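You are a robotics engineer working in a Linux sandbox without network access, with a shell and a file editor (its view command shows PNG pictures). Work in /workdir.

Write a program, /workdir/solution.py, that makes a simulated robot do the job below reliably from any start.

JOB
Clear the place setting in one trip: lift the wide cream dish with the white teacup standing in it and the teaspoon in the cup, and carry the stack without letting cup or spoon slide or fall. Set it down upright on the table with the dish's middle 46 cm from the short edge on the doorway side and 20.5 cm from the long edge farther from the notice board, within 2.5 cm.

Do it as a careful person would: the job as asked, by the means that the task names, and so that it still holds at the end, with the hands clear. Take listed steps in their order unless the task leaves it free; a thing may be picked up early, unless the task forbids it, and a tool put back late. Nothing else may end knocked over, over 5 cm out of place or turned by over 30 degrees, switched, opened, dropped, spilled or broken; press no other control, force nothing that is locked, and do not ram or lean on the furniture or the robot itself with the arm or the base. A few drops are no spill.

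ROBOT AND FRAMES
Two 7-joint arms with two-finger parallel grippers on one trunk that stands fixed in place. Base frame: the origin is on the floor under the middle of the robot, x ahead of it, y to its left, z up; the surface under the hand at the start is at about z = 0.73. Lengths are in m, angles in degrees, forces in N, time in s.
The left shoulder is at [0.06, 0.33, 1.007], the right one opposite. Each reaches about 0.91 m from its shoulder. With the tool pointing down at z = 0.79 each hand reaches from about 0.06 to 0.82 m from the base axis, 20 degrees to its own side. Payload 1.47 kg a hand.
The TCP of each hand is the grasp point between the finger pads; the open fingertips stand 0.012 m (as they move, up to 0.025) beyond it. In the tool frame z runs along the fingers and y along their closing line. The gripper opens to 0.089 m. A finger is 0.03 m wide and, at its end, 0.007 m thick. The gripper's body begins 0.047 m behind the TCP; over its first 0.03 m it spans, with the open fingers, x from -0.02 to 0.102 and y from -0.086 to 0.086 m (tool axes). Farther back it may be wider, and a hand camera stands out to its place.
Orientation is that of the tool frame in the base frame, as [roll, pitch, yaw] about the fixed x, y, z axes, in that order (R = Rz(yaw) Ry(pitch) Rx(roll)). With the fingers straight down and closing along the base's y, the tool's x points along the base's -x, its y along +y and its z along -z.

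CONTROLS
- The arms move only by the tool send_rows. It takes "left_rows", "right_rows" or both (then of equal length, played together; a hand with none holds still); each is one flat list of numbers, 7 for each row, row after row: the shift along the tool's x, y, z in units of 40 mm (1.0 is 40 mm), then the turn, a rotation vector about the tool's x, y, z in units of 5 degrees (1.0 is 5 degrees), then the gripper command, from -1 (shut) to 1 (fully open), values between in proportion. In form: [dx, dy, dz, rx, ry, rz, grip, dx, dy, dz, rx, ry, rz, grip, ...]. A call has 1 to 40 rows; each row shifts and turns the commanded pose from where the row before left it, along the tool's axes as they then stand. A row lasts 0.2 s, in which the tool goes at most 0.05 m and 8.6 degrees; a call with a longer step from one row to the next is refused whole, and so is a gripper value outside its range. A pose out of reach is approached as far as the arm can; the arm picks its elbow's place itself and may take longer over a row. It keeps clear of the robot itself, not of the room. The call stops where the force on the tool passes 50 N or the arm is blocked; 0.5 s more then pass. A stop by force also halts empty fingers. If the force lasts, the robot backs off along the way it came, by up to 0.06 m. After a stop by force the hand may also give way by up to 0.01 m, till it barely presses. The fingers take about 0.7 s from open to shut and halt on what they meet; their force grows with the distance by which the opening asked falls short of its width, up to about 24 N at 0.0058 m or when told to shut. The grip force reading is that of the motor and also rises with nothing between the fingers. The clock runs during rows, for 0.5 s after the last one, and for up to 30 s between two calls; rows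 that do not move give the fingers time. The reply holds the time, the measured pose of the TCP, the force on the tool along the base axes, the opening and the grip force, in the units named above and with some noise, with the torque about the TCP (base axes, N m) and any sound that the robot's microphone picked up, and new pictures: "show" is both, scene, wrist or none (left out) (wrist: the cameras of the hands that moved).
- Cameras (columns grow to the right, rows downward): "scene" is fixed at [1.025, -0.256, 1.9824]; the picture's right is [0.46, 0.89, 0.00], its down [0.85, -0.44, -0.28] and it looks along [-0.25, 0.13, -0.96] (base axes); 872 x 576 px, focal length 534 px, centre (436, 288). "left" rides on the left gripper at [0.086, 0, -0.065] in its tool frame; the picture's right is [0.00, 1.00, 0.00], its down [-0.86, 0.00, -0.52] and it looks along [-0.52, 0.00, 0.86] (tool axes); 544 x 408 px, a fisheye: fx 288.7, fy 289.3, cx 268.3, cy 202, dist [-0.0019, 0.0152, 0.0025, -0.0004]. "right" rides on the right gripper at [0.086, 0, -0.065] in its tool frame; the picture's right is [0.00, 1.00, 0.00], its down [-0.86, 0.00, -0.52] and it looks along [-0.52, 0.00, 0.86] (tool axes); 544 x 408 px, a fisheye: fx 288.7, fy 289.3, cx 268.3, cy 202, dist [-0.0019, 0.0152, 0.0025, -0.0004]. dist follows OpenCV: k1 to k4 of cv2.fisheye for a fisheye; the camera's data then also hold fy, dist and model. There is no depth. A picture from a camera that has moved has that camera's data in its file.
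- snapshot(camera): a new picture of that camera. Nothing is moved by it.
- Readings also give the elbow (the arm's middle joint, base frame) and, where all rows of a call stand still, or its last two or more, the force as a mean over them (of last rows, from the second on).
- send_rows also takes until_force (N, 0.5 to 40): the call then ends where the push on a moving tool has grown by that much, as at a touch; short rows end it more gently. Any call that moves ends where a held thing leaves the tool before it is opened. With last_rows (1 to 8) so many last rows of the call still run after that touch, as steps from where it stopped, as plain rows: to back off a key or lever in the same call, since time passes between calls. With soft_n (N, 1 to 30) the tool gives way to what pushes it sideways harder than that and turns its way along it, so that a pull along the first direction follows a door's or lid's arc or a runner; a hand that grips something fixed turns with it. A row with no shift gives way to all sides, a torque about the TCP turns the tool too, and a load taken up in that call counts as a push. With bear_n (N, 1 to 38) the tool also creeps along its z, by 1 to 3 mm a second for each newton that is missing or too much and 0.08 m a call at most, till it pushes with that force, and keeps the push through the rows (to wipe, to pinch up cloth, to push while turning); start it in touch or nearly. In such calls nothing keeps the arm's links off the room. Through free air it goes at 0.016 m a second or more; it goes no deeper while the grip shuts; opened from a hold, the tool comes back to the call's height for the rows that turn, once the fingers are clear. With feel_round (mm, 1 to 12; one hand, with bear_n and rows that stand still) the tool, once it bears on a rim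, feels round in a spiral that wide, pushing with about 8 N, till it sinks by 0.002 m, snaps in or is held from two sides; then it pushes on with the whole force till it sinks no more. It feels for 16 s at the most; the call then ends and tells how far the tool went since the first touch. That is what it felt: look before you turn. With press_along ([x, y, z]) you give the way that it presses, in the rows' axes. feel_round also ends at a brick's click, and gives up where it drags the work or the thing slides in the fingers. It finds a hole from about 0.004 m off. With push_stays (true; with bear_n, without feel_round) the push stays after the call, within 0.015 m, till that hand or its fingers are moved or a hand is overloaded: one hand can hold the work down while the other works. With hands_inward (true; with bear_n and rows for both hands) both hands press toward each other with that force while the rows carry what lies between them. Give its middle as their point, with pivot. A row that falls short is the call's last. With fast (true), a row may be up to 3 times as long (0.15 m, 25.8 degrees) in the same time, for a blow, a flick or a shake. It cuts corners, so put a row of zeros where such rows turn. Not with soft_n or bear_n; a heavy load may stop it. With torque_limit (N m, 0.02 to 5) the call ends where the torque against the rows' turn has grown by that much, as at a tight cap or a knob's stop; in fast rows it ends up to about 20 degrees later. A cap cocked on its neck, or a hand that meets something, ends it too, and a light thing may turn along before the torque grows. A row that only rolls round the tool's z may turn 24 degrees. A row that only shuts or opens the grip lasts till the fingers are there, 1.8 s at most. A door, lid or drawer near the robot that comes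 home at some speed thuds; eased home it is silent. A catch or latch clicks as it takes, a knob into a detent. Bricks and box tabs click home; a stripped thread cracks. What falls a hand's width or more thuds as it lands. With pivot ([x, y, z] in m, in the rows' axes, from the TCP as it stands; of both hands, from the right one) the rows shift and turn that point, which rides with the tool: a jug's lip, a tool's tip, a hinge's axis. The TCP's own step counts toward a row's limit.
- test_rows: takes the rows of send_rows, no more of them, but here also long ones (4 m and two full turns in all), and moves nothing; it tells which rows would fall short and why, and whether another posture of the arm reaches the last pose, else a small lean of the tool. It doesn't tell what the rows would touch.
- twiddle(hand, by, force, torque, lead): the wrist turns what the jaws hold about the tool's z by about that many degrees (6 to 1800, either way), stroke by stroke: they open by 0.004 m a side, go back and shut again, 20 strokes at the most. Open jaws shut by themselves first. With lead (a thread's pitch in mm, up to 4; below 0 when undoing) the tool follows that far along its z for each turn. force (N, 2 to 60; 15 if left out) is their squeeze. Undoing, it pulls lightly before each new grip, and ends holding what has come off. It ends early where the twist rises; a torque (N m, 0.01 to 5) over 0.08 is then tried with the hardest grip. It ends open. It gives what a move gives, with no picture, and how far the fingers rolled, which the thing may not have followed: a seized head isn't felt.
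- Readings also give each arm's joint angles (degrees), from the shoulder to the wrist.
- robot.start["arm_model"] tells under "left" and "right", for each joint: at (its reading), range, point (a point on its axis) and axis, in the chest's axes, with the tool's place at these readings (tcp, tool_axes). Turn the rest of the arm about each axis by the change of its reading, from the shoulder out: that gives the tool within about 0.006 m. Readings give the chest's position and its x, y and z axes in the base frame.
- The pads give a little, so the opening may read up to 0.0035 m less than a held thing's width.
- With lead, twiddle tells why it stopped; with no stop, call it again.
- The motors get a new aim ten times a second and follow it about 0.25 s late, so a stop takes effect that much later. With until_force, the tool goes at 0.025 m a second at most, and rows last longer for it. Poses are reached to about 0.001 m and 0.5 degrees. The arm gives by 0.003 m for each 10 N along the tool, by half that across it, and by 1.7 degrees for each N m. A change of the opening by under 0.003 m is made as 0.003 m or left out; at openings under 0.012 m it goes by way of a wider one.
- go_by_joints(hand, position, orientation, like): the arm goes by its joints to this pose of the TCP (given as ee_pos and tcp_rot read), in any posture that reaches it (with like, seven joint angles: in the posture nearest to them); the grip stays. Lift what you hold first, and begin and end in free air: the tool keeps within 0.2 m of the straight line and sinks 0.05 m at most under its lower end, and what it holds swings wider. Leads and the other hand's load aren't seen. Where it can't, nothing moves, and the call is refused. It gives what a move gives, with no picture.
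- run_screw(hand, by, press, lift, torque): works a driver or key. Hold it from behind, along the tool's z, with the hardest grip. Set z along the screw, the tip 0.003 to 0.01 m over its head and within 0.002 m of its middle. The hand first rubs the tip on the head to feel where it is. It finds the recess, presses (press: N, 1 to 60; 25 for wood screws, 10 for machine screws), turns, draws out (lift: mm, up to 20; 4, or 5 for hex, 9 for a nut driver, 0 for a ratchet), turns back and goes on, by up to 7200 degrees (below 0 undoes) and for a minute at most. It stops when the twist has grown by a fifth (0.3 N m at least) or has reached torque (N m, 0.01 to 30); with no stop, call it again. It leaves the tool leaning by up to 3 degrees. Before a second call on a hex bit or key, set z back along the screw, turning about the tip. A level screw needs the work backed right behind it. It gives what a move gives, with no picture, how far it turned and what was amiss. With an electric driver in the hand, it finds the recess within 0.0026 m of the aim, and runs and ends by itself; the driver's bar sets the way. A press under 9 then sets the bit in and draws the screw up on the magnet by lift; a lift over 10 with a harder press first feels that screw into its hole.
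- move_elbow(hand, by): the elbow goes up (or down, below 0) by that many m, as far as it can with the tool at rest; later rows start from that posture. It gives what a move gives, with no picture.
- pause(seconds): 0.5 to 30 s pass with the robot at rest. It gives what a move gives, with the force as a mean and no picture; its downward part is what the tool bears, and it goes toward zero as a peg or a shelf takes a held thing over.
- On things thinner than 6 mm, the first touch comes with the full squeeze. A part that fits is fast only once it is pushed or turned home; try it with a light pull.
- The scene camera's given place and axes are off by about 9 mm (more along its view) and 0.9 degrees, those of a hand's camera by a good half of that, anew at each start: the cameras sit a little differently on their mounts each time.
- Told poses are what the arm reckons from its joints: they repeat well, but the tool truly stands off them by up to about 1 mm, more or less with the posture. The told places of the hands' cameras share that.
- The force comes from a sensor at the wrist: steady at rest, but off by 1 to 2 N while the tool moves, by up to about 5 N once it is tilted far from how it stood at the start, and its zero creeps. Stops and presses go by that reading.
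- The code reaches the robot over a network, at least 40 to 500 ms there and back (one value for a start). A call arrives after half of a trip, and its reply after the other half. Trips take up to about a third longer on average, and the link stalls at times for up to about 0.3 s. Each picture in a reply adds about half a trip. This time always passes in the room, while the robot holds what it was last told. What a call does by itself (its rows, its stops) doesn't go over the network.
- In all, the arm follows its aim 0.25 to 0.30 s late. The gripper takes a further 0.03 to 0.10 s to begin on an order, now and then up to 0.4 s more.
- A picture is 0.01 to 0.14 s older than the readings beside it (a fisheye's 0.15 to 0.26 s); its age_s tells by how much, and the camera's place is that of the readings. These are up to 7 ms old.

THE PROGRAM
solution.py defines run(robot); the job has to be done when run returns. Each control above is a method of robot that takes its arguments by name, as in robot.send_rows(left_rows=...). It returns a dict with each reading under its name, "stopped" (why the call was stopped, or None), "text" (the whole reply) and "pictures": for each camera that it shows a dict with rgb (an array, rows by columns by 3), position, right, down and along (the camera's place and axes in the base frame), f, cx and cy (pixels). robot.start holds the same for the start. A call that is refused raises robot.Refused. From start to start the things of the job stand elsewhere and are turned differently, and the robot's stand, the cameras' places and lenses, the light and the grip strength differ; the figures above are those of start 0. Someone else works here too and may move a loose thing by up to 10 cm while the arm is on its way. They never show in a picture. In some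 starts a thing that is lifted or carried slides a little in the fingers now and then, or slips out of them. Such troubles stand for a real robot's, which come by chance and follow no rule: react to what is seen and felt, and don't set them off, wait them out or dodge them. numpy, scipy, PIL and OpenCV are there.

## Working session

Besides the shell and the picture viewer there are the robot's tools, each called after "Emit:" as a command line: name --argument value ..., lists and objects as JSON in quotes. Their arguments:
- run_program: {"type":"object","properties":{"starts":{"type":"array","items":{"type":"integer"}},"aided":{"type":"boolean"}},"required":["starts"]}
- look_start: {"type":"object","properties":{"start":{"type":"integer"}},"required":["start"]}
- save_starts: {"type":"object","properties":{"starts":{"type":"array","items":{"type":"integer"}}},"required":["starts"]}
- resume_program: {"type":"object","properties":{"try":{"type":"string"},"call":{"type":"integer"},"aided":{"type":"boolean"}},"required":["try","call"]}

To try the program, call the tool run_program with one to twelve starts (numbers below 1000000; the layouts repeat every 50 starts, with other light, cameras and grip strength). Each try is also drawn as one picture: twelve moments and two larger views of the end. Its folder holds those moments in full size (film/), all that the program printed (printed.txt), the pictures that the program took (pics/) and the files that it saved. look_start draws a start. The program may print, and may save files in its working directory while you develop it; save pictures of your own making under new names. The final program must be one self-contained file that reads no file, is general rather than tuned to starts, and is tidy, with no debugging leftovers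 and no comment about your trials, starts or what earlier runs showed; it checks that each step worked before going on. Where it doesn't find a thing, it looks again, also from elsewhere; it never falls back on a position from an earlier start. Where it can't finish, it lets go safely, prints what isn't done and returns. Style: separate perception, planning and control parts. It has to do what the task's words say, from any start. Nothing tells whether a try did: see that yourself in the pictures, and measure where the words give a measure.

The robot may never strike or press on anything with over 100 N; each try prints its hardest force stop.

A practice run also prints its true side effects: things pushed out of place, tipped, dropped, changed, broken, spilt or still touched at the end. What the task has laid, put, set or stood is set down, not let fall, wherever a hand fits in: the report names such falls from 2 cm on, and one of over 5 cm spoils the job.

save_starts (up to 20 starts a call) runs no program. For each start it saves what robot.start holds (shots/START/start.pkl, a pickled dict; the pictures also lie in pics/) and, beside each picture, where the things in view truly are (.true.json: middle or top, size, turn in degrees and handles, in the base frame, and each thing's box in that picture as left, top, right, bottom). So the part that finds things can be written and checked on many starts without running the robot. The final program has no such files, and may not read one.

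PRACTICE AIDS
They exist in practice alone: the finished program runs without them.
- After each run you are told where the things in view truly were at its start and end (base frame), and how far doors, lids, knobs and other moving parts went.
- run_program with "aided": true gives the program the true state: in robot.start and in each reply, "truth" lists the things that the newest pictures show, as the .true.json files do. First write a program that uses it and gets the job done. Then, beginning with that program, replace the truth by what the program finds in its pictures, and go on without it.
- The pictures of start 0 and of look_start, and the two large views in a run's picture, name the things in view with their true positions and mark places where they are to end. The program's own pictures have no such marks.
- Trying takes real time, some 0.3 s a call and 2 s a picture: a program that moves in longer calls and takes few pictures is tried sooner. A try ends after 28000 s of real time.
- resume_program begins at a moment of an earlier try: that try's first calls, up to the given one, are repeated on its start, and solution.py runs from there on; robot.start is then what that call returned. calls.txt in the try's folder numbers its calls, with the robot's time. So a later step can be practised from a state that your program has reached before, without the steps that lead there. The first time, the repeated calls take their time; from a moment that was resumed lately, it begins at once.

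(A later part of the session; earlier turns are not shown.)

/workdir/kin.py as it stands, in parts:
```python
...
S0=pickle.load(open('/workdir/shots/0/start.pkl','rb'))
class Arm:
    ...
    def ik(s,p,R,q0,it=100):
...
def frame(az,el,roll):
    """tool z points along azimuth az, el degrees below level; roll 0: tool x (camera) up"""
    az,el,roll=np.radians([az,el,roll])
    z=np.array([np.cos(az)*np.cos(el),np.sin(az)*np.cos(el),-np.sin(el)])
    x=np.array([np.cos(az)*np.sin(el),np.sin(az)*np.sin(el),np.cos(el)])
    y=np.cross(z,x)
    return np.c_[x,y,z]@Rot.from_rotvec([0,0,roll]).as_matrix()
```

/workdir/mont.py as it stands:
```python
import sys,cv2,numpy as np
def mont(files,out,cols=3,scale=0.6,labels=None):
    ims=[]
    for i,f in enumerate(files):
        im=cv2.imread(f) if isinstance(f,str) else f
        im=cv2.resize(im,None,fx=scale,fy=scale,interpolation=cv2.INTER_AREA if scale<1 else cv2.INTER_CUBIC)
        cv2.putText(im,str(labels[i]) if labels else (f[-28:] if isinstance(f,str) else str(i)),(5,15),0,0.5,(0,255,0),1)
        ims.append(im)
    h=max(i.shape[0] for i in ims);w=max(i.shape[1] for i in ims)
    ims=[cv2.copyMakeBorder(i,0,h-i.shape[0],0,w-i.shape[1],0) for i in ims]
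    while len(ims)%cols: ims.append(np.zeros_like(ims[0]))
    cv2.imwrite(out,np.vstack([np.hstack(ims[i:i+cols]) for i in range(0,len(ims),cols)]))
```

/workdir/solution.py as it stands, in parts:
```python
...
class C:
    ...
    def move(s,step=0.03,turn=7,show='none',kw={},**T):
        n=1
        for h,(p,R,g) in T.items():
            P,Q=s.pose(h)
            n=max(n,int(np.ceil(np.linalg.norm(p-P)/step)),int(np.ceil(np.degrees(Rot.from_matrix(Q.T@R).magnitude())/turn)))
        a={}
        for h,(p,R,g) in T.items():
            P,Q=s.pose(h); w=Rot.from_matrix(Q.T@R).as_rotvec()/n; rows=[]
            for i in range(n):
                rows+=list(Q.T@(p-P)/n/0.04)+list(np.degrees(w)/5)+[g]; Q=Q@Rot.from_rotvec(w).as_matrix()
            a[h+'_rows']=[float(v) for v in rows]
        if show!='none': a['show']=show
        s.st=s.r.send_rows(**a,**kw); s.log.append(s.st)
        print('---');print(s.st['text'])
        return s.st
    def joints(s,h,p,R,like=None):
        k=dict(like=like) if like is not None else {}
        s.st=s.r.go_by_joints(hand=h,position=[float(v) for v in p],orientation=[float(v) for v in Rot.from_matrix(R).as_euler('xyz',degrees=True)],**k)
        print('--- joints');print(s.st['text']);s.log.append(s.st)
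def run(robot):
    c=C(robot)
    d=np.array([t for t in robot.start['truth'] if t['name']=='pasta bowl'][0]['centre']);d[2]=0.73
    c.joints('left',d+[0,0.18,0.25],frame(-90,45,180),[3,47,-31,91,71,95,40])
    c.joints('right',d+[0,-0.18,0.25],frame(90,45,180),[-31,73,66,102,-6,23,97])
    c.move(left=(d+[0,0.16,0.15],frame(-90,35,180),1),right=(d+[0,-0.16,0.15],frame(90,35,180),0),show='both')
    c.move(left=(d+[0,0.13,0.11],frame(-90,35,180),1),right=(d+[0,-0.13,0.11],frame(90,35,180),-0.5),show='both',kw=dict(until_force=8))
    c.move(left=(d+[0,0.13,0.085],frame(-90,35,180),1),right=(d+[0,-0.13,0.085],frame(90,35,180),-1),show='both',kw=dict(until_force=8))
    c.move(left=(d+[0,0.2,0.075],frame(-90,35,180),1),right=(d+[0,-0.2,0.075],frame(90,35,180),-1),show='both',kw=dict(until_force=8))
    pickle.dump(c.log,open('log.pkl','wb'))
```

View /workdir/v/a.png

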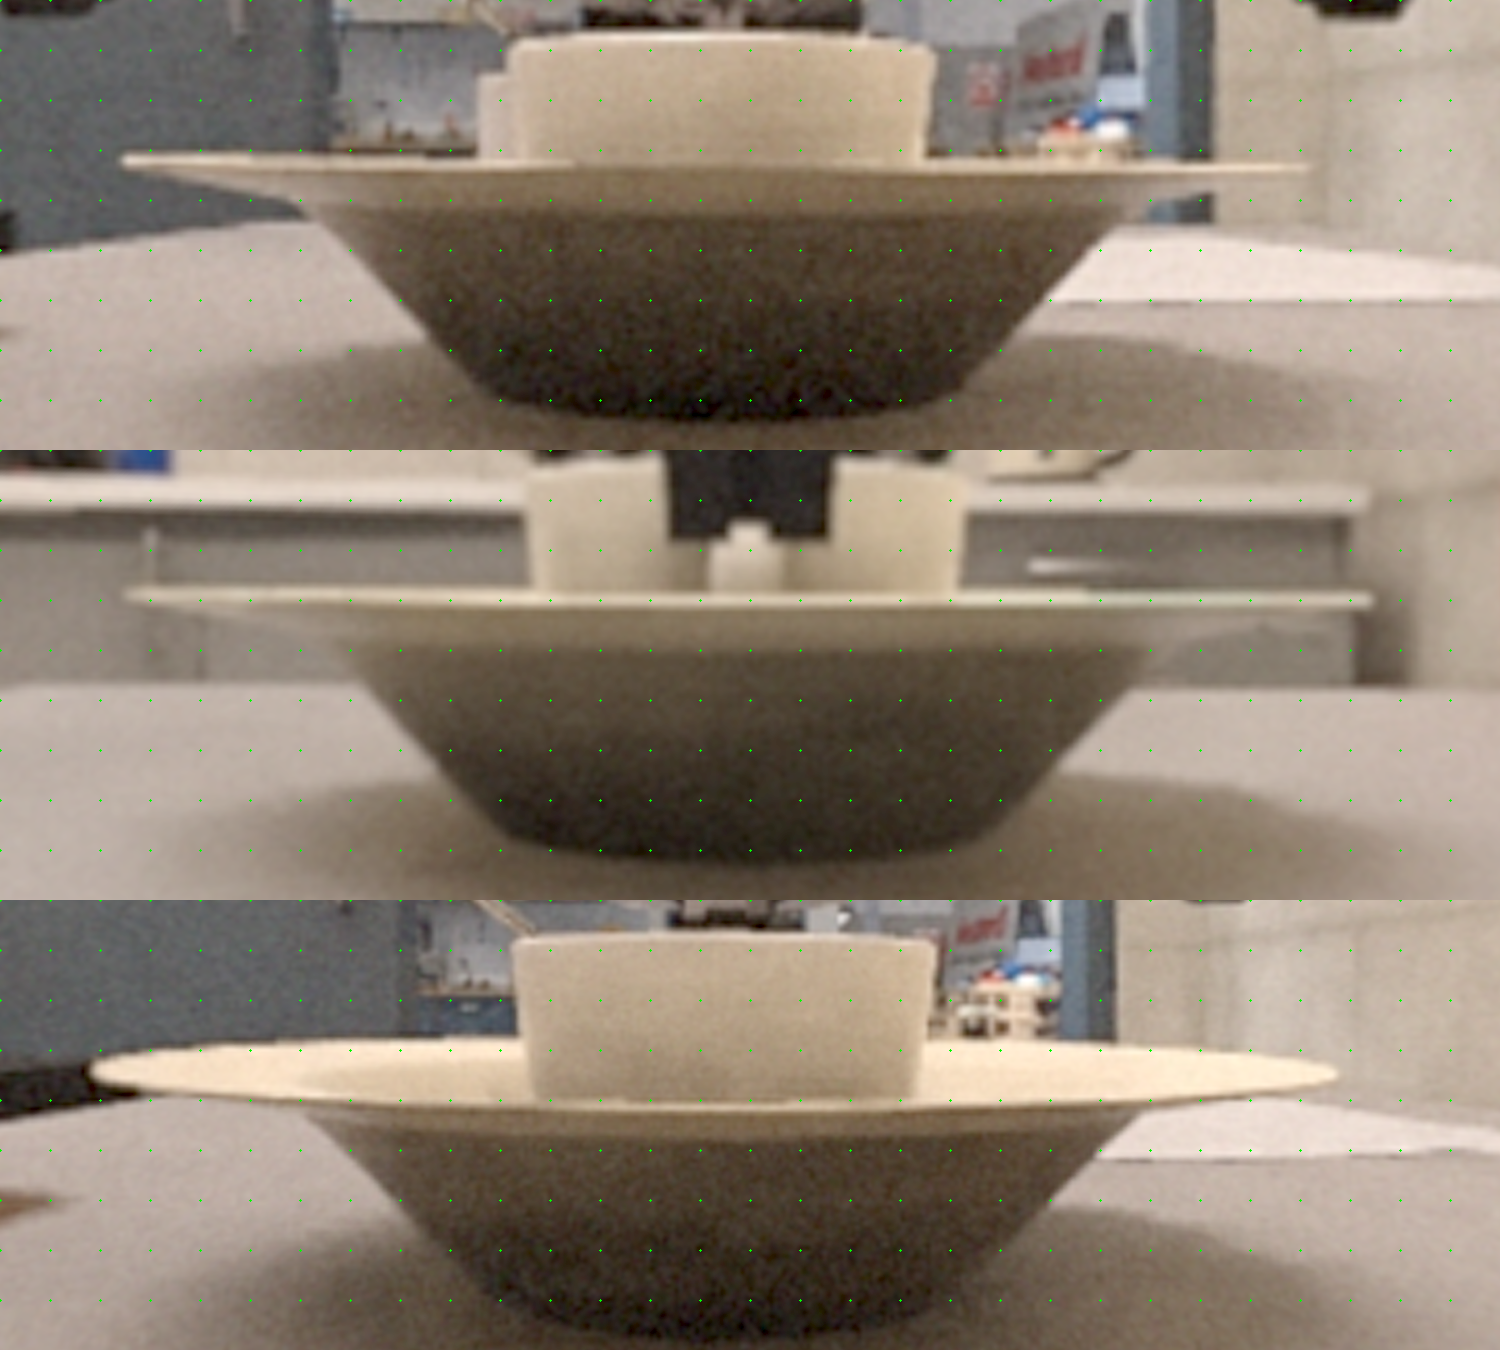

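```bash
cd /workdir; python3 -c "
from kin import *
np.set_printoptions(precision=0,suppress=True)
a=Arm(S0,'right')
for el in (13,25,45):
 for roll in (90,-90):
  for j7 in (-100,0,100):
    q0=np.radians([-40,50,50,100,20,30,j7])
    q,e=a.ik(np.array([0.7,0.0,0.80]),frame(50,el,roll),q0);print(el,roll,np.degrees(q),round(e,4))
"
python3 - <<'E'
s=open('/workdir/solution.py').read()
i=s.index('def run')
s=s[:i].replace("print('---');print(s.st['text'])","").replace("print('--- joints');print(s.st['text']);","")
open('/workdir/lib0.py','w').write(s)
s+='''def run(robot):
    c=C(robot)
    p=np.array([0.80,-0.05,0.73])
    c.move(left=(np.array([0.4,0.35,1.05]),frame(180,90,0),1))
    c.joints('right',p+[0,0,0.2],frame(30,45,90),[-40,50,50,100,20,30,0])
    for el in (90,45,35,30,25,20,13):
      if el==90: continue
      for w in (0.089,0.04,0.02,0.0):
        g=w/0.089*2-1; R=frame(30,el,90)
        c.move(right=(p+[0,0,0.085],R,g))
        st=c.move(right=(p+[0,0,0.0],R,g),step=0.004,kw=dict(until_force=4))
        print(el,w,round(st['right_ee_pos'][2]-0.73,4),st['right_wrist_force'],st['right_wrist_torque'],st['right_tcp_rot'],st['stopped'],st['right_grip_width'])
    c.move(right=(p+[0,0,0.1],R,g),show='both')
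'''
open('/workdir/solution.py','w').write(s)
E
```

```text
13 90 [-32. 115.  96. 101.  32. -28. -56.] 0.0002
13 90 [-33. 106.  84. 104.  11. -25. -26.] 0.0001
13 90 [-27.  91.  62. 101. -32. -28.  34.] 0.0001
13 -90 [ -29.   94.   67.  103.  -24.  -26. -158.] 0.0
13 -90 [ -5.  72.  27.  91. -49. -46. -94.] 0.0002
13 -90 [-32. 115.  96. 101.  32. -28. 124.] 0.0002
25 90 [-27. 101.  92.  95.  49. -33. -56.] 0.0002
25 90 [-26.  84.  72. 103.  22. -24. -10.] 0.0001
25 90 [-21.  73.  53. 103. -17. -24.  41.] 0.0
25 -90 [ -22.   75.   57.  104.   -9.  -23. -150.] 0.0
25 -90 [ -8.  64.  30.  97. -46. -31. -94.] 0.0001
25 -90 [-27.  97.  89.  96.  47. -31. 130.] 0.0001
45 90 [ 9. 48. 25. 93. 62.  3. -1.] 0.0002
45 90 [-1. 51. 35. 98. 29. -3. 24.] 0.0001
45 90 [ -6.  54.  35. 100. -13.  -4.  61.] 0.0
45 -90 [  -5.   53.   35.  100.   -4.   -4. -127.] 0.0002
45 -90 [-12.  58.  39.  95. -50.  -0. -89.] 0.0001
45 -90 [ 17.  46.  15.  91.  74.   8. 172.] 0.0002
```

Emit:
run_program --starts '[0]' --aided true

```text
start 0: the program ran to its end; ended at 120 s after 51 calls; force stops 0; side effects: none; picture: runs/004_start0/film.png
truly, at the start (base frame, m): pasta bowl middle [0.612, 0.18, 0.752], turned -90.0 degrees; canteen table top top [0.655, 0.0, 0.73], turned -90.0 degrees; teaspoon middle [0.574, 0.18, 0.795], turned 0.0 degrees; mug middle [0.5, -0.42, 0.777], turned 82.0 degrees; teacup middle [0.612, 0.168, 0.767], turned -90.0 degrees; tea towel middle [0.78, -0.199, 0.731], its own corners [[0.601, -0.386, 0.731], [0.901, -0.421, 0.731], [0.951, -0.021, 0.731], [0.652, 0.013, 0.731]], 100% lying open
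truly, at the end (base frame, m): pasta bowl middle [0.612, 0.18, 0.752], turned -90.0 degrees; canteen table top top [0.655, 0.0, 0.73], turned -90.0 degrees; tea towel middle [0.787, -0.19, 0.731], its own corners [[0.599, -0.368, 0.731], [0.897, -0.417, 0.731], [0.966, -0.02, 0.731], [0.668, 0.028, 0.731]], 100% lying open; teacup middle [0.612, 0.168, 0.767], turned -90.0 degrees; teaspoon middle [0.574, 0.18, 0.795], turned 0.0 degrees
ow's line, as far along as the tool got 0.0888
25 0.04 0.0438 [0.1, 0.4, 0.7] [-0.07, 0.07, -0.05] [-115.2, 0.1, -59.8] stopped in row 14 (right hand): the force on the tool changed by as much as was asked; the commanded pose now lies on the row's line, as far along as the tool got 0.0403
25 0.02 0.038 [-0.3, 0.2, 1.6] [-0.1, 0.09, -0.06] [-115.1, -0.4, -60.3] stopped in row 15 (right hand): the force on the tool changed by as much as was asked; the commanded pose now lies on the row's line, as far along as the tool got 0.0199
25 0.0 0.0313 [0.0, 0.5, 1.2] [-0.1, 0.07, -0.07] [-114.8, 0.1, -60.0] stopped in row 17 (right hand): the force on the tool changed by as much as was asked; the commanded pose now lies on the row's line, as far along as the tool got 0.0
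20 0.089 0.0588 [0.2, 0.0, 1.1] [-0.07, 0.09, 0.0] [-110.1, -0.2, -60.0] stopped in row 9 (right hand): the force on the tool changed by as much as was asked; the commanded pose now lies on the row's line, as far along as the tool got 0.0888
20 0.04 0.0496 [0.0, 0.2, 1.4] [-0.08, 0.1, -0.02] [-110.0, 0.0, -60.1] stopped in row 12 (right hand): the force on the tool changed by as much as was asked; the commanded pose now lies on the row's line, as far along as the tool got 0.0395
20 0.02 0.0435 [0.2, 0.4, 0.5] [-0.04, 0.02, -0.04] [-110.0, 0.0, -60.0] stopped in row 13 (right hand): the force on the tool changed by as much as was asked; the commanded pose now lies on the row's line, as far along as the tool got 0.0196
20 0.0 0.0367 [0.2, 0.3, -0.1] [-0.02, 0.0, -0.03] [-109.9, 0.0, -60.1] stopped in row 14 (right hand): the arm was blocked; the commanded pose is now the measured one 0.0
13 0.089 0.0692 [0.0, 0.6, 0.9] [-0.07, 0.08, -0.07] [-103.4, -0.1, -59.7] stopped in row 6 (right hand): the force on the tool changed by as much as was asked; the commanded pose now lies on the row's line, as far along as the tool got 0.0888
13 0.04 0.0736 [0.0, 0.2, 0.1] [-0.03, 0.01, -0.02] [-102.1, 0.3, -60.5] stopped in row 7 (right hand): the arm was blocked (forearm on something outside); the commanded pose is now the measured one 0.0403
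13 0.02 0.0729 [0.1, 0.4, -0.1] [-0.01, -0.01, -0.06] [-102.3, -0.1, -60.1] stopped in row 7 (right hand): the arm was blocked (forearm on something outside); the commanded pose is now the measured one 0.0204
13 0.0 0.0734 [0.4, 0.3, -0.2] [0.0, -0.01, -0.01] [-102.2, 0.0, -60.1] stopped in row 7 (right hand): the arm was blocked; the commanded pose is now the measured one 0.0
```

```bash
cd /workdir; cut -c1-150 runs/004_start0/printed.txt; python3 -c "
from mont import mont
import glob
f=sorted(glob.glob('runs/004_start0/film/*.png'))
mont([f[i] for i in (3,6,8,10)],'v/a.png',cols=2,scale=1)"
```

```text
45 0.089 0.0425 [0.1, 0.6, 1.5] [-0.03, 0.02, -0.04] [-135.0, -0.1, -60.0] stopped in row 14 (right hand): the force on the tool changed by as much as
45 0.04 0.0346 [0.3, 0.5, 1.6] [-0.05, -0.02, -0.05] [-134.6, 0.2, -60.1] stopped in row 16 (right hand): the force on the tool changed by as much as 
45 0.02 0.0301 [0.4, 0.5, 1.3] [0.0, -0.02, -0.03] [-135.2, -0.3, -60.0] stopped in row 17 (right hand): the force on the tool changed by as much as w
45 0.0 0.0222 [0.2, 0.4, 0.9] [-0.04, -0.01, -0.04] [-134.4, -0.1, -60.0] stopped in row 19 (right hand): the force on the tool changed by as much as 
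35 0.089 0.0458 [0.2, 0.2, 2.2] [-0.06, 0.04, -0.04] [-125.3, 0.0, -60.1] stopped in row 14 (right hand): the force on the tool changed by as much as 
35 0.04 0.0373 [0.3, 0.3, 1.5] [-0.05, -0.02, -0.04] [-124.7, 0.0, -60.1] stopped in row 15 (right hand): the force on the tool changed by as much as 
35 0.02 0.0301 [0.2, 0.3, 1.2] [-0.03, -0.01, -0.03] [-124.9, 0.0, -60.1] stopped in row 17 (right hand): the force on the tool changed by as much as 
35 0.0 0.0206 [-0.2, 0.4, 0.6] [-0.03, -0.01, -0.04] [-125.1, 0.1, -60.1] stopped in row 19 (right hand): the force on the tool changed by as much as 
30 0.089 0.0519 [0.1, 0.4, 1.5] [-0.07, 0.01, -0.07] [-120.0, -0.2, -60.0] stopped in row 11 (right hand): the force on the tool changed by as much as
30 0.04 0.0379 [-0.2, 0.5, 1.4] [-0.06, 0.0, -0.08] [-120.0, 0.3, -59.8] stopped in row 15 (right hand): the force on the tool changed by as much as w
30 0.02 0.0322 [0.2, 0.2, 0.7] [-0.04, 0.05, -0.02] [-120.0, -0.1, -60.3] stopped in row 15 (right hand): the force on the tool changed by as much as 
30 0.0 0.0257 [-0.1, 0.6, 0.8] [-0.07, 0.04, -0.07] [-120.2, 0.0, -59.8] stopped in row 18 (right hand): the force on the tool changed by as much as w
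25 0.089 0.0535 [0.2, 0.7, 2.0] [-0.04, 0.04, -0.04] [-114.9, 0.0, -60.3] stopped in row 11 (right hand): the force on the tool changed by as much as 
25 0.04 0.0438 [0.1, 0.4, 0.7] [-0.07, 0.07, -0.05] [-115.2, 0.1, -59.8] stopped in row 14 (right hand): the force on the tool changed by as much as w
25 0.02 0.038 [-0.3, 0.2, 1.6] [-0.1, 0.09, -0.06] [-115.1, -0.4, -60.3] stopped in row 15 (right hand): the force on the tool changed by as much as w
25 0.0 0.0313 [0.0, 0.5, 1.2] [-0.1, 0.07, -0.07] [-114.8, 0.1, -60.0] stopped in row 17 (right hand): the force on the tool changed by as much as was
20 0.089 0.0588 [0.2, 0.0, 1.1] [-0.07, 0.09, 0.0] [-110.1, -0.2, -60.0] stopped in row 9 (right hand): the force on the tool changed by as much as wa
20 0.04 0.0496 [0.0, 0.2, 1.4] [-0.08, 0.1, -0.02] [-110.0, 0.0, -60.1] stopped in row 12 (right hand): the force on the tool changed by as much as wa
20 0.02 0.0435 [0.2, 0.4, 0.5] [-0.04, 0.02, -0.04] [-110.0, 0.0, -60.0] stopped in row 13 (right hand): the force on the tool changed by as much as w
20 0.0 0.0367 [0.2, 0.3, -0.1] [-0.02, 0.0, -0.03] [-109.9, 0.0, -60.1] stopped in row 14 (right hand): the arm was blocked; the commanded pose is now
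13 0.089 0.0692 [0.0, 0.6, 0.9] [-0.07, 0.08, -0.07] [-103.4, -0.1, -59.7] stopped in row 6 (right hand): the force on the tool changed by as much as 
13 0.04 0.0736 [0.0, 0.2, 0.1] [-0.03, 0.01, -0.02] [-102.1, 0.3, -60.5] stopped in row 7 (right hand): the arm was blocked (forearm on something outs
13 0.02 0.0729 [0.1, 0.4, -0.1] [-0.01, -0.01, -0.06] [-102.3, -0.1, -60.1] stopped in row 7 (right hand): the arm was blocked (forearm on something o
13 0.0 0.0734 [0.4, 0.3, -0.2] [0.0, -0.01, -0.01] [-102.2, 0.0, -60.1] stopped in row 7 (right hand): the arm was blocked; the commanded pose is now 
```

View /workdir/v/a.png

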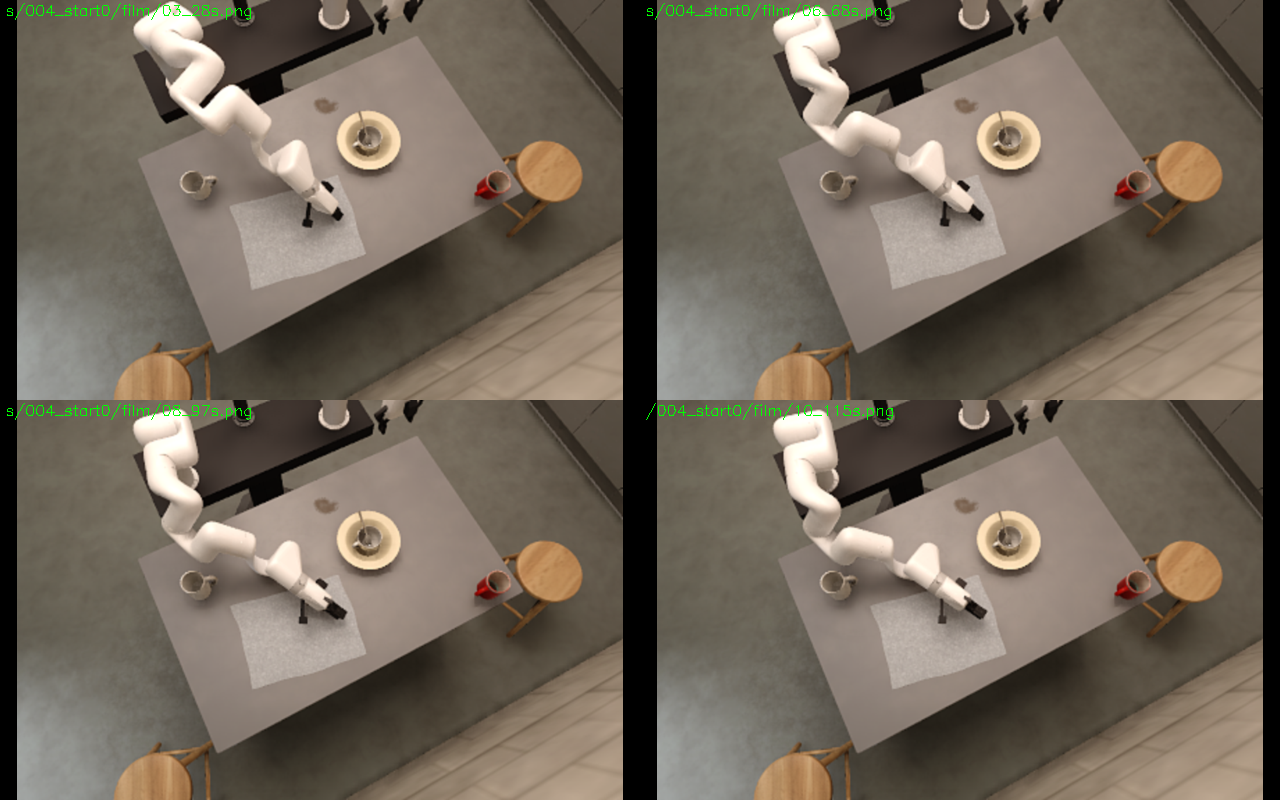

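```bash
cd /workdir; python3 - <<'E'
s=open('/workdir/lib0.py').read()
s+='''
def pr(tag,st):
    print(tag,st['time_s'],st['stopped'])
    for h in ('left','right'):
        print('   ',h,st[h+'_ee_pos'],st[h+'_tcp_rot'],'F',st[h+'_wrist_force'],'T',st[h+'_wrist_torque'],'w',st[h+'_grip_width'],st[h+'_grip_force'],st[h+'_joint angles'])
    for t in st.get('truth',[]):
        if t['name'] in('pasta bowl','teacup','teaspoon'):print('      ',t['name'],t['centre'],t['yaw'],t['tilt'])
    ex=[l for l in st['text'].split('\\n') if l.split(':')[0] not in st and 'allow a turn' not in l]
    if ex:print('   ',ex)
def grip(d,az,roll,r=0.112,z=0.045,back=0,up=0):
    R=frame(az,30,roll);a=np.radians(az)
    return d+np.array([-r*np.cos(a),-r*np.sin(a),z+up])-back*R[:,2],R
def run(robot):
    c=C(robot)
    d=np.array([t for t in robot.start['truth'] if t['name']=='pasta bowl'][0]['centre']);d[2]=0.73
    def both(d,az,w,**k):
        g=w/0.089*2-1
        return dict(left=grip(d,az-180,-90,**k)+(g,),right=grip(d,az,90,**k)+(g,))
    T=both(d,80,0.03,back=0.08,up=0.1)
    c.joints('left',*T['left'][:2],[4,42,-37,90,67,98,-50])
    c.joints('right',*T['right'][:2],[-32,55,64,105,13,30,0])
    pr('pre',c.move(**both(d,80,0.03,back=0.06),show='both'))
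    pr('in',c.move(**both(d,80,0.03),show='both',step=0.005,kw=dict(until_force=8)))
    def hold(w,n,show='none'):
        c.st=robot.send_rows(left_rows=([0]*6+[w/0.089*2-1])*n,right_rows=([0]*6+[w/0.089*2-1])*n,**({} if show=='none' else dict(show=show)));return c.st
    pr('settle',hold(0.03,3))
    pr('shut',hold(0,6,'both'))
    pr('lift',c.move(**both(d,80,0,up=0.04),show='both',step=0.005))
    pr('hold',hold(0,4))
    g=np.array([0.485,-0.14,0.73])
    for t in (0.25,0.5,0.75,1):
        pr('carry',c.move(**both(d+(g-d)*t,80-20*t,0,up=0.04),show='both',step=0.01))
    pr('down',c.move(**both(g,60,0,up=0.0),show='both',step=0.004))
    pr('hold',hold(0,4))
    pr('open',hold(0.03,4,'both'))
    pr('out',c.move(**both(g,60,0.03,back=0.06),show='both',step=0.01))
'''
open('/workdir/solution.py','w').write(s)
E
```

```text
(no output)
```

Emit:
run_program --starts '[0]' --aided true

```text
start 0: the program ran to its end; ended at 41 s after 16 calls; force stops 0; side effects: none; picture: runs/005_start0/film.png
truly, at the start (base frame, m): pasta bowl middle [0.612, 0.18, 0.752], turned -90.0 degrees; canteen table top top [0.655, 0.0, 0.73], turned -90.0 degrees; teaspoon middle [0.574, 0.18, 0.795], turned 0.0 degrees; mug middle [0.5, -0.42, 0.777], turned 82.0 degrees; teacup middle [0.612, 0.168, 0.767], turned -90.0 degrees; tea towel middle [0.78, -0.199, 0.731], its own corners [[0.601, -0.386, 0.731], [0.901, -0.421, 0.731], [0.951, -0.021, 0.731], [0.652, 0.013, 0.731]], 100% lying open
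truly, at the end (base frame, m): pasta bowl middle [0.486, -0.14, 0.752], turned -110.0 degrees; canteen table top top [0.655, 0.0, 0.73], turned -90.0 degrees; teacup middle [0.481, -0.151, 0.767], turned -110.0 degrees; teaspoon middle [0.456, -0.129, 0.791], turned -20.0 degrees; mug middle [0.5, -0.42, 0.777], turned 82.0 degrees; tea towel middle [0.78, -0.199, 0.731], its own corners [[0.601, -0.386, 0.731], [0.901, -0.421, 0.731], [0.951, -0.021, 0.731], [0.652, 0.013, 0.731]], 100% lying open
, -9.3, -13.8]
       pasta bowl [0.516, -0.061, 0.788] -105.0 1
       teacup [0.513, -0.072, 0.803] -105.0 1
       teaspoon [0.486, -0.052, 0.826] -16.0 43
carry 31.6 None
    left [0.5398, -0.0436, 0.8131] [119.8, 0.2, -30.2] F [-4.3, -6.8, -4.3] T [-0.68, 0.26, -0.02] w 0.0101 23.8 [17.1, 48.9, 2.9, 84.6, 58.9, 76.0, -42.2]
    right [0.4284, -0.2362, 0.8164] [-120.1, 0.1, -30.1] F [4.1, 7.9, -3.3] T [0.48, -0.21, 0.09] w 0.0101 23.8 [-101.5, 62.5, 78.0, 165.5, 13.5, -2.0, -16.4]
       pasta bowl [0.484, -0.14, 0.787] -110.0 1
       teacup [0.48, -0.151, 0.802] -110.0 1
       teaspoon [0.455, -0.129, 0.826] -21.0 44
down 34.8 None
    left [0.5415, -0.0436, 0.7796] [119.7, 0.1, -30.4] F [-7.0, -6.6, 3.2] T [-0.73, 0.31, 0.08] w 0.0095 23.7 [16.8, 53.6, 3.5, 82.2, 58.8, 74.8, -44.2]
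    right [0.4293, -0.236, 0.7798] [-119.7, -0.1, -30.2] F [2.5, 8.1, 10.5] T [0.59, -0.26, -0.14] w 0.0101 24.2 [-96.4, 67.7, 68.7, 163.0, 11.0, -5.8, -21.9]
       pasta bowl [0.485, -0.14, 0.752] -110.0 0
       teacup [0.481, -0.151, 0.767] -110.0 0
       teaspoon [0.456, -0.129, 0.791] -20.0 43
hold 36.5 None
    left [0.5416, -0.0435, 0.7796] [119.7, 0.1, -30.4] F [-6.2, -6.5, 3.0] T [-0.67, 0.45, -0.19] w 0.0095 24.1 [16.7, 53.6, 3.5, 82.3, 58.8, 74.8, -44.2]
    right [0.4294, -0.236, 0.7798] [-119.7, -0.1, -30.2] F [3.0, 6.5, 10.9] T [0.76, -0.11, 0.24] w 0.0101 23.6 [-96.4, 67.7, 68.7, 163.0, 11.0, -5.6, -21.9]
       pasta bowl [0.485, -0.14, 0.752] -110.0 0
       teacup [0.481, -0.151, 0.767] -110.0 0
       teaspoon [0.456, -0.129, 0.791] -20.0 43
open 38.9 None
    left [0.5417, -0.0434, 0.7797] [119.8, 0.1, -30.3] F [-0.5, 0.2, -1.7] T [-0.2, 0.07, 0.11] w 0.0297 0.0 [16.8, 53.4, 3.5, 82.5, 58.8, 74.6, -44.2]
    right [0.4297, -0.2361, 0.7799] [-119.8, -0.1, -30.1] F [0.1, 0.1, 0.0] T [-0.02, 0.01, 0.0] w 0.03 0.1 [-96.4, 67.5, 68.8, 162.9, 11.0, -5.5, -21.8]
       pasta bowl [0.486, -0.14, 0.752] -110.0 0
       teacup [0.481, -0.151, 0.767] -110.0 0
       teaspoon [0.456, -0.129, 0.791] -20.0 43
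out 41.0 None
    left [0.5719, 0.0099, 0.8028] [121.6, 0.1, -29.5] F [-0.3, 0.3, -1.2] T [-0.16, 0.05, 0.1] w 0.0297 0.0 [12.7, 51.8, 1.3, 80.0, 55.3, 79.4, -42.8]
    right [0.4022, -0.2869, 0.8016] [-121.4, -0.3, -30.3] F [0.1, 0.3, 0.0] T [-0.02, 0.0, -0.02] w 0.03 0.0 [-114.3, 58.3, 76.0, 166.4, 9.6, 8.7, -20.6]
       pasta bowl [0.486, -0.14, 0.752] -110.0 0
       teacup [0.481, -0.151, 0.767] -110.0 0
       teaspoon [0.456, -0.129, 0.791] -20.0 43
```

```bash
cd /workdir; cut -c1-200 runs/005_start0/printed.txt | head -62; python3 -c "
from mont import mont
import glob
f=sorted(glob.glob('runs/005_start0/pics/*.png'));print(f[3:])
mont(f[3:15],'v/a.png',cols=3,scale=0.8)"
```

```text
pre 8.6 None
    left [0.6404, 0.3408, 0.8044] [119.9, 0.0, -10.0] F [-0.8, 0.5, -1.4] T [-0.21, -0.04, 0.16] w 0.03 0.0 [-14.3, 58.5, -9.6, 68.3, 55.5, 96.5, -48.4]
    right [0.5839, 0.0179, 0.8049] [-120.0, -0.2, -9.9] F [-0.2, 0.2, 0.0] T [-0.01, -0.01, -0.03] w 0.03 0.0 [-33.6, 67.4, 65.7, 116.1, 18.6, 5.0, -9.7]
       pasta bowl [0.612, 0.18, 0.752] -90.0 0
       teacup [0.612, 0.168, 0.767] -90.0 0
       teaspoon [0.574, 0.18, 0.795] 0.0 48
in 12.2 None
    left [0.6317, 0.2916, 0.776] [119.9, -0.1, -10.0] F [-0.8, 0.3, -1.3] T [-0.19, -0.03, 0.16] w 0.03 0.0 [-10.2, 56.5, -8.0, 76.6, 57.2, 89.3, -50.8]
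    right [0.593, 0.0689, 0.7756] [-119.9, 0.3, -10.0] F [0.1, 0.1, 0.0] T [-0.01, 0.01, 0.0] w 0.03 0.2 [-23.4, 72.8, 62.9, 107.5, 18.2, 2.7, -9.3]
       pasta bowl [0.612, 0.18, 0.752] -90.0 0
       teacup [0.612, 0.168, 0.767] -90.0 0
       teaspoon [0.574, 0.18, 0.795] 0.0 48
settle 13.8 None
    left [0.6316, 0.2918, 0.776] [120.0, -0.1, -10.0] F [-0.8, 0.3, -1.2] T [-0.19, -0.03, 0.16] w 0.03 0.0 [-10.2, 56.5, -8.0, 76.7, 57.2, 89.3, -50.8]
    right [0.5929, 0.069, 0.7756] [-119.9, 0.3, -10.0] F [0.0, 0.1, 0.0] T [-0.01, 0.0, -0.02] w 0.03 0.0 [-23.4, 72.8, 62.9, 107.5, 18.2, 2.6, -9.3]
       pasta bowl [0.612, 0.18, 0.752] -90.0 0
       teacup [0.612, 0.168, 0.767] -90.0 0
       teaspoon [0.574, 0.18, 0.795] 0.0 48
shut 16.1 None
    left [0.6319, 0.2896, 0.7792] [118.9, -0.1, -10.2] F [-2.8, -1.2, 4.7] T [-0.79, 0.14, 0.2] w 0.0095 23.8 [-10.5, 56.9, -7.6, 76.0, 57.4, 90.3, -50.5]
    right [0.5927, 0.071, 0.7792] [-118.7, 0.1, -10.0] F [-0.2, 2.0, 4.0] T [0.52, -0.16, -0.09] w 0.0095 23.9 [-24.1, 74.1, 64.0, 107.6, 17.9, 2.2, -10.2]
       pasta bowl [0.612, 0.18, 0.752] -90.0 0
       teacup [0.612, 0.168, 0.767] -90.0 0
       teaspoon [0.581, 0.18, 0.791] 0.0 43
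lift 18.6 None
    left [0.6302, 0.2887, 0.8092] [119.9, 0.4, -10.0] F [-0.6, -2.2, -4.8] T [-0.76, 0.02, 0.23] w 0.0101 24.6 [-10.0, 52.3, -7.9, 78.6, 56.6, 90.8, -48.4]
    right [0.5918, 0.0701, 0.8096] [-120.0, 0.5, -9.9] F [-0.7, 2.7, -3.3] T [0.62, -0.11, 0.18] w 0.0104 23.7 [-24.2, 67.7, 64.2, 109.3, 19.8, 4.1, -6.4]
       pasta bowl [0.611, 0.179, 0.782] -90.0 0
       teacup [0.611, 0.167, 0.797] -90.0 0
       teaspoon [0.58, 0.179, 0.821] 0.0 44
hold 20.4 None
    left [0.6303, 0.2888, 0.8095] [119.9, 0.4, -10.0] F [-0.3, -2.0, -4.7] T [-0.79, 0.04, 0.23] w 0.0101 23.5 [-10.0, 52.3, -7.9, 78.5, 56.6, 90.8, -48.4]
    right [0.5915, 0.0701, 0.8103] [-120.1, 0.5, -9.9] F [-0.7, 2.6, -3.3] T [0.62, -0.1, 0.15] w 0.0104 23.8 [-24.1, 67.5, 64.1, 109.2, 19.8, 4.1, -6.3]
       pasta bowl [0.611, 0.179, 0.783] -90.0 0
       teacup [0.611, 0.167, 0.798] -90.0 0
       teaspoon [0.58, 0.179, 0.821] 0.0 44
carry 23.1 None
    left [0.6089, 0.2072, 0.8138] [120.1, -0.2, -15.0] F [-1.6, -4.8, -4.2] T [-0.75, 0.03, 0.22] w 0.0104 23.9 [-2.3, 47.5, -6.9, 86.3, 57.8, 86.4, -49.5]
    right [0.5518, -0.0072, 0.8165] [-120.4, -0.2, -14.9] F [1.0, 5.0, -3.9] T [0.58, -0.03, 0.04] w 0.0101 23.7 [-41.3, 66.0, 70.3, 128.1, 20.0, -4.7, -8.9]
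       pasta bowl [0.58, 0.099, 0.788] -95.0 1
       teacup [0.579, 0.088, 0.803] -95.0 1
       teaspoon [0.549, 0.103, 0.826] -6.0 43
carry 25.8 None
    left [0.5855, 0.1237, 0.8125] [119.7, 0.1, -20.0] F [-2.3, -5.7, -4.8] T [-0.83, 0.07, 0.03] w 0.0104 24.0 [3.8, 45.8, -3.1, 89.7, 58.3, 82.1, -48.4]
    right [0.5099, -0.0851, 0.8165] [-120.0, -0.1, -19.9] F [1.8, 6.0, -3.8] T [0.63, -0.04, 0.08] w 0.0095 23.7 [-59.6, 66.8, 74.3, 143.9, 18.3, -9.5, -11.3]
       pasta bowl [0.547, 0.019, 0.787] -100.0 1
       teacup [0.545, 0.007, 0.802] -100.0 1
       teaspoon [0.517, 0.025, 0.826] -11.0 44
carry 28.6 None
    left [0.563, 0.0408, 0.8133] [120.3, 0.0, -25.1] F [-3.2, -6.4, -4.7] T [-0.86, 0.24, 0.23] w 0.0104 24.0 [11.3, 45.8, -1.1, 89.4, 59.3, 78.7, -46.1]
    right [0.4692, -0.1607, 0.8165] [-119.6, -0.2, -25.0] F [2.7, 7.4, -3.8] T [0.55, -0.17, -0.09] w 0.0095 24.3 [-79.1, 66.4, 76.2, 156.4, 15.9, -9.3, -13.8]
       pasta bowl [0.516, -0.061, 0.788] -105.0 1
       teacup [0.513, -0.072, 0.803] -105.0 1
       teaspoon [0.486, -0.052, 0.826] -16.0 43
carry 31.6 None
    left [0.5398, -0.0436, 0.8131] [119.8, 0.2, -30.2] F [-4.3, -6.8, -4.3] T [-0.68, 0.26, -0.02] w 0.0101 23.8 [17.1, 48.9, 2.9, 84.6, 58.9, 76.0, -42.2]
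    right [0.4284, -0.2362, 0.8164] [-120.1, 0.1, -30.1] F [4.1, 7.9, -3.3] T [0.48, -0.21, 0.09] w 0.0101 23.8 [-101.5, 62.5, 78.0, 165.5, 13.5, -2.0, -16.4]
       pasta bowl [0.484, -0.14, 0.787] -110.0 1
       teacup [0.48, -0.151, 0.802] -110.0 1
       teaspoon [0.455, -0.129, 0.826] -21.0 44
down 34.8 None
    left [0.5415, -0.0436, 0.7796] [119.7, 0.1, -30.4] F [-7.0, -6.6, 3.2] T [-0.73, 0.31, 0.08] w 0.0095 23.7 [16.8, 53.6, 3.5, 82.2, 58.8, 74.8, -44.2]
['runs/005_start0/pics/004_left.png', 'runs/005_start0/pics/004_right.png', 'runs/005_start0/pics/004_scene.png', 'runs/005_start0/pics/005_left.png', 'runs/005_start0/pics/005_right.png', 'runs/005_start0/pics/005_scene.png', 'runs/005_start0/pics/007_left.png', 'runs/005_start0/pics/007_right.png', 'runs/005_start0/pics/007_scene.png', 'runs/005_start0/pics/008_left.png', 'runs/005_start0/pics/008_right.png', 'runs/005_start0/pics/008_scene.png', 'runs/005_start0/pics/010_left.png', 'runs/005_start0/pics/010_right.png', 'runs/005_start0/pics/010_scene.png', 'runs/005_start0/pics/011_left.png', 'runs/005_start0/pics/011_right.png', 'runs/005_start0/pics/011_scene.png', 'runs/005_start0/pics/012_left.png', 'runs/005_start0/pics/012_right.png', 'runs/005_start0/pics/012_scene.png', 'runs/005_start0/pics/013_left.png', 'runs/005_start0/pics/013_right.png', 'runs/005_start0/pics/013_scene.png', 'runs/005_start0/pics/014_left.png', 'runs/005_start0/pics/014_right.png', 'runs/005_start0/pics/014_scene.png', 'runs/005_start0/pics/016_left.png', 'runs/005_start0/pics/016_right.png', 'runs/005_start0/pics/016_scene.png', 'runs/005_start0/pics/017_left.png', 'runs/005_start0/pics/017_right.png', 'runs/005_start0/pics/017_scene.png']
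```

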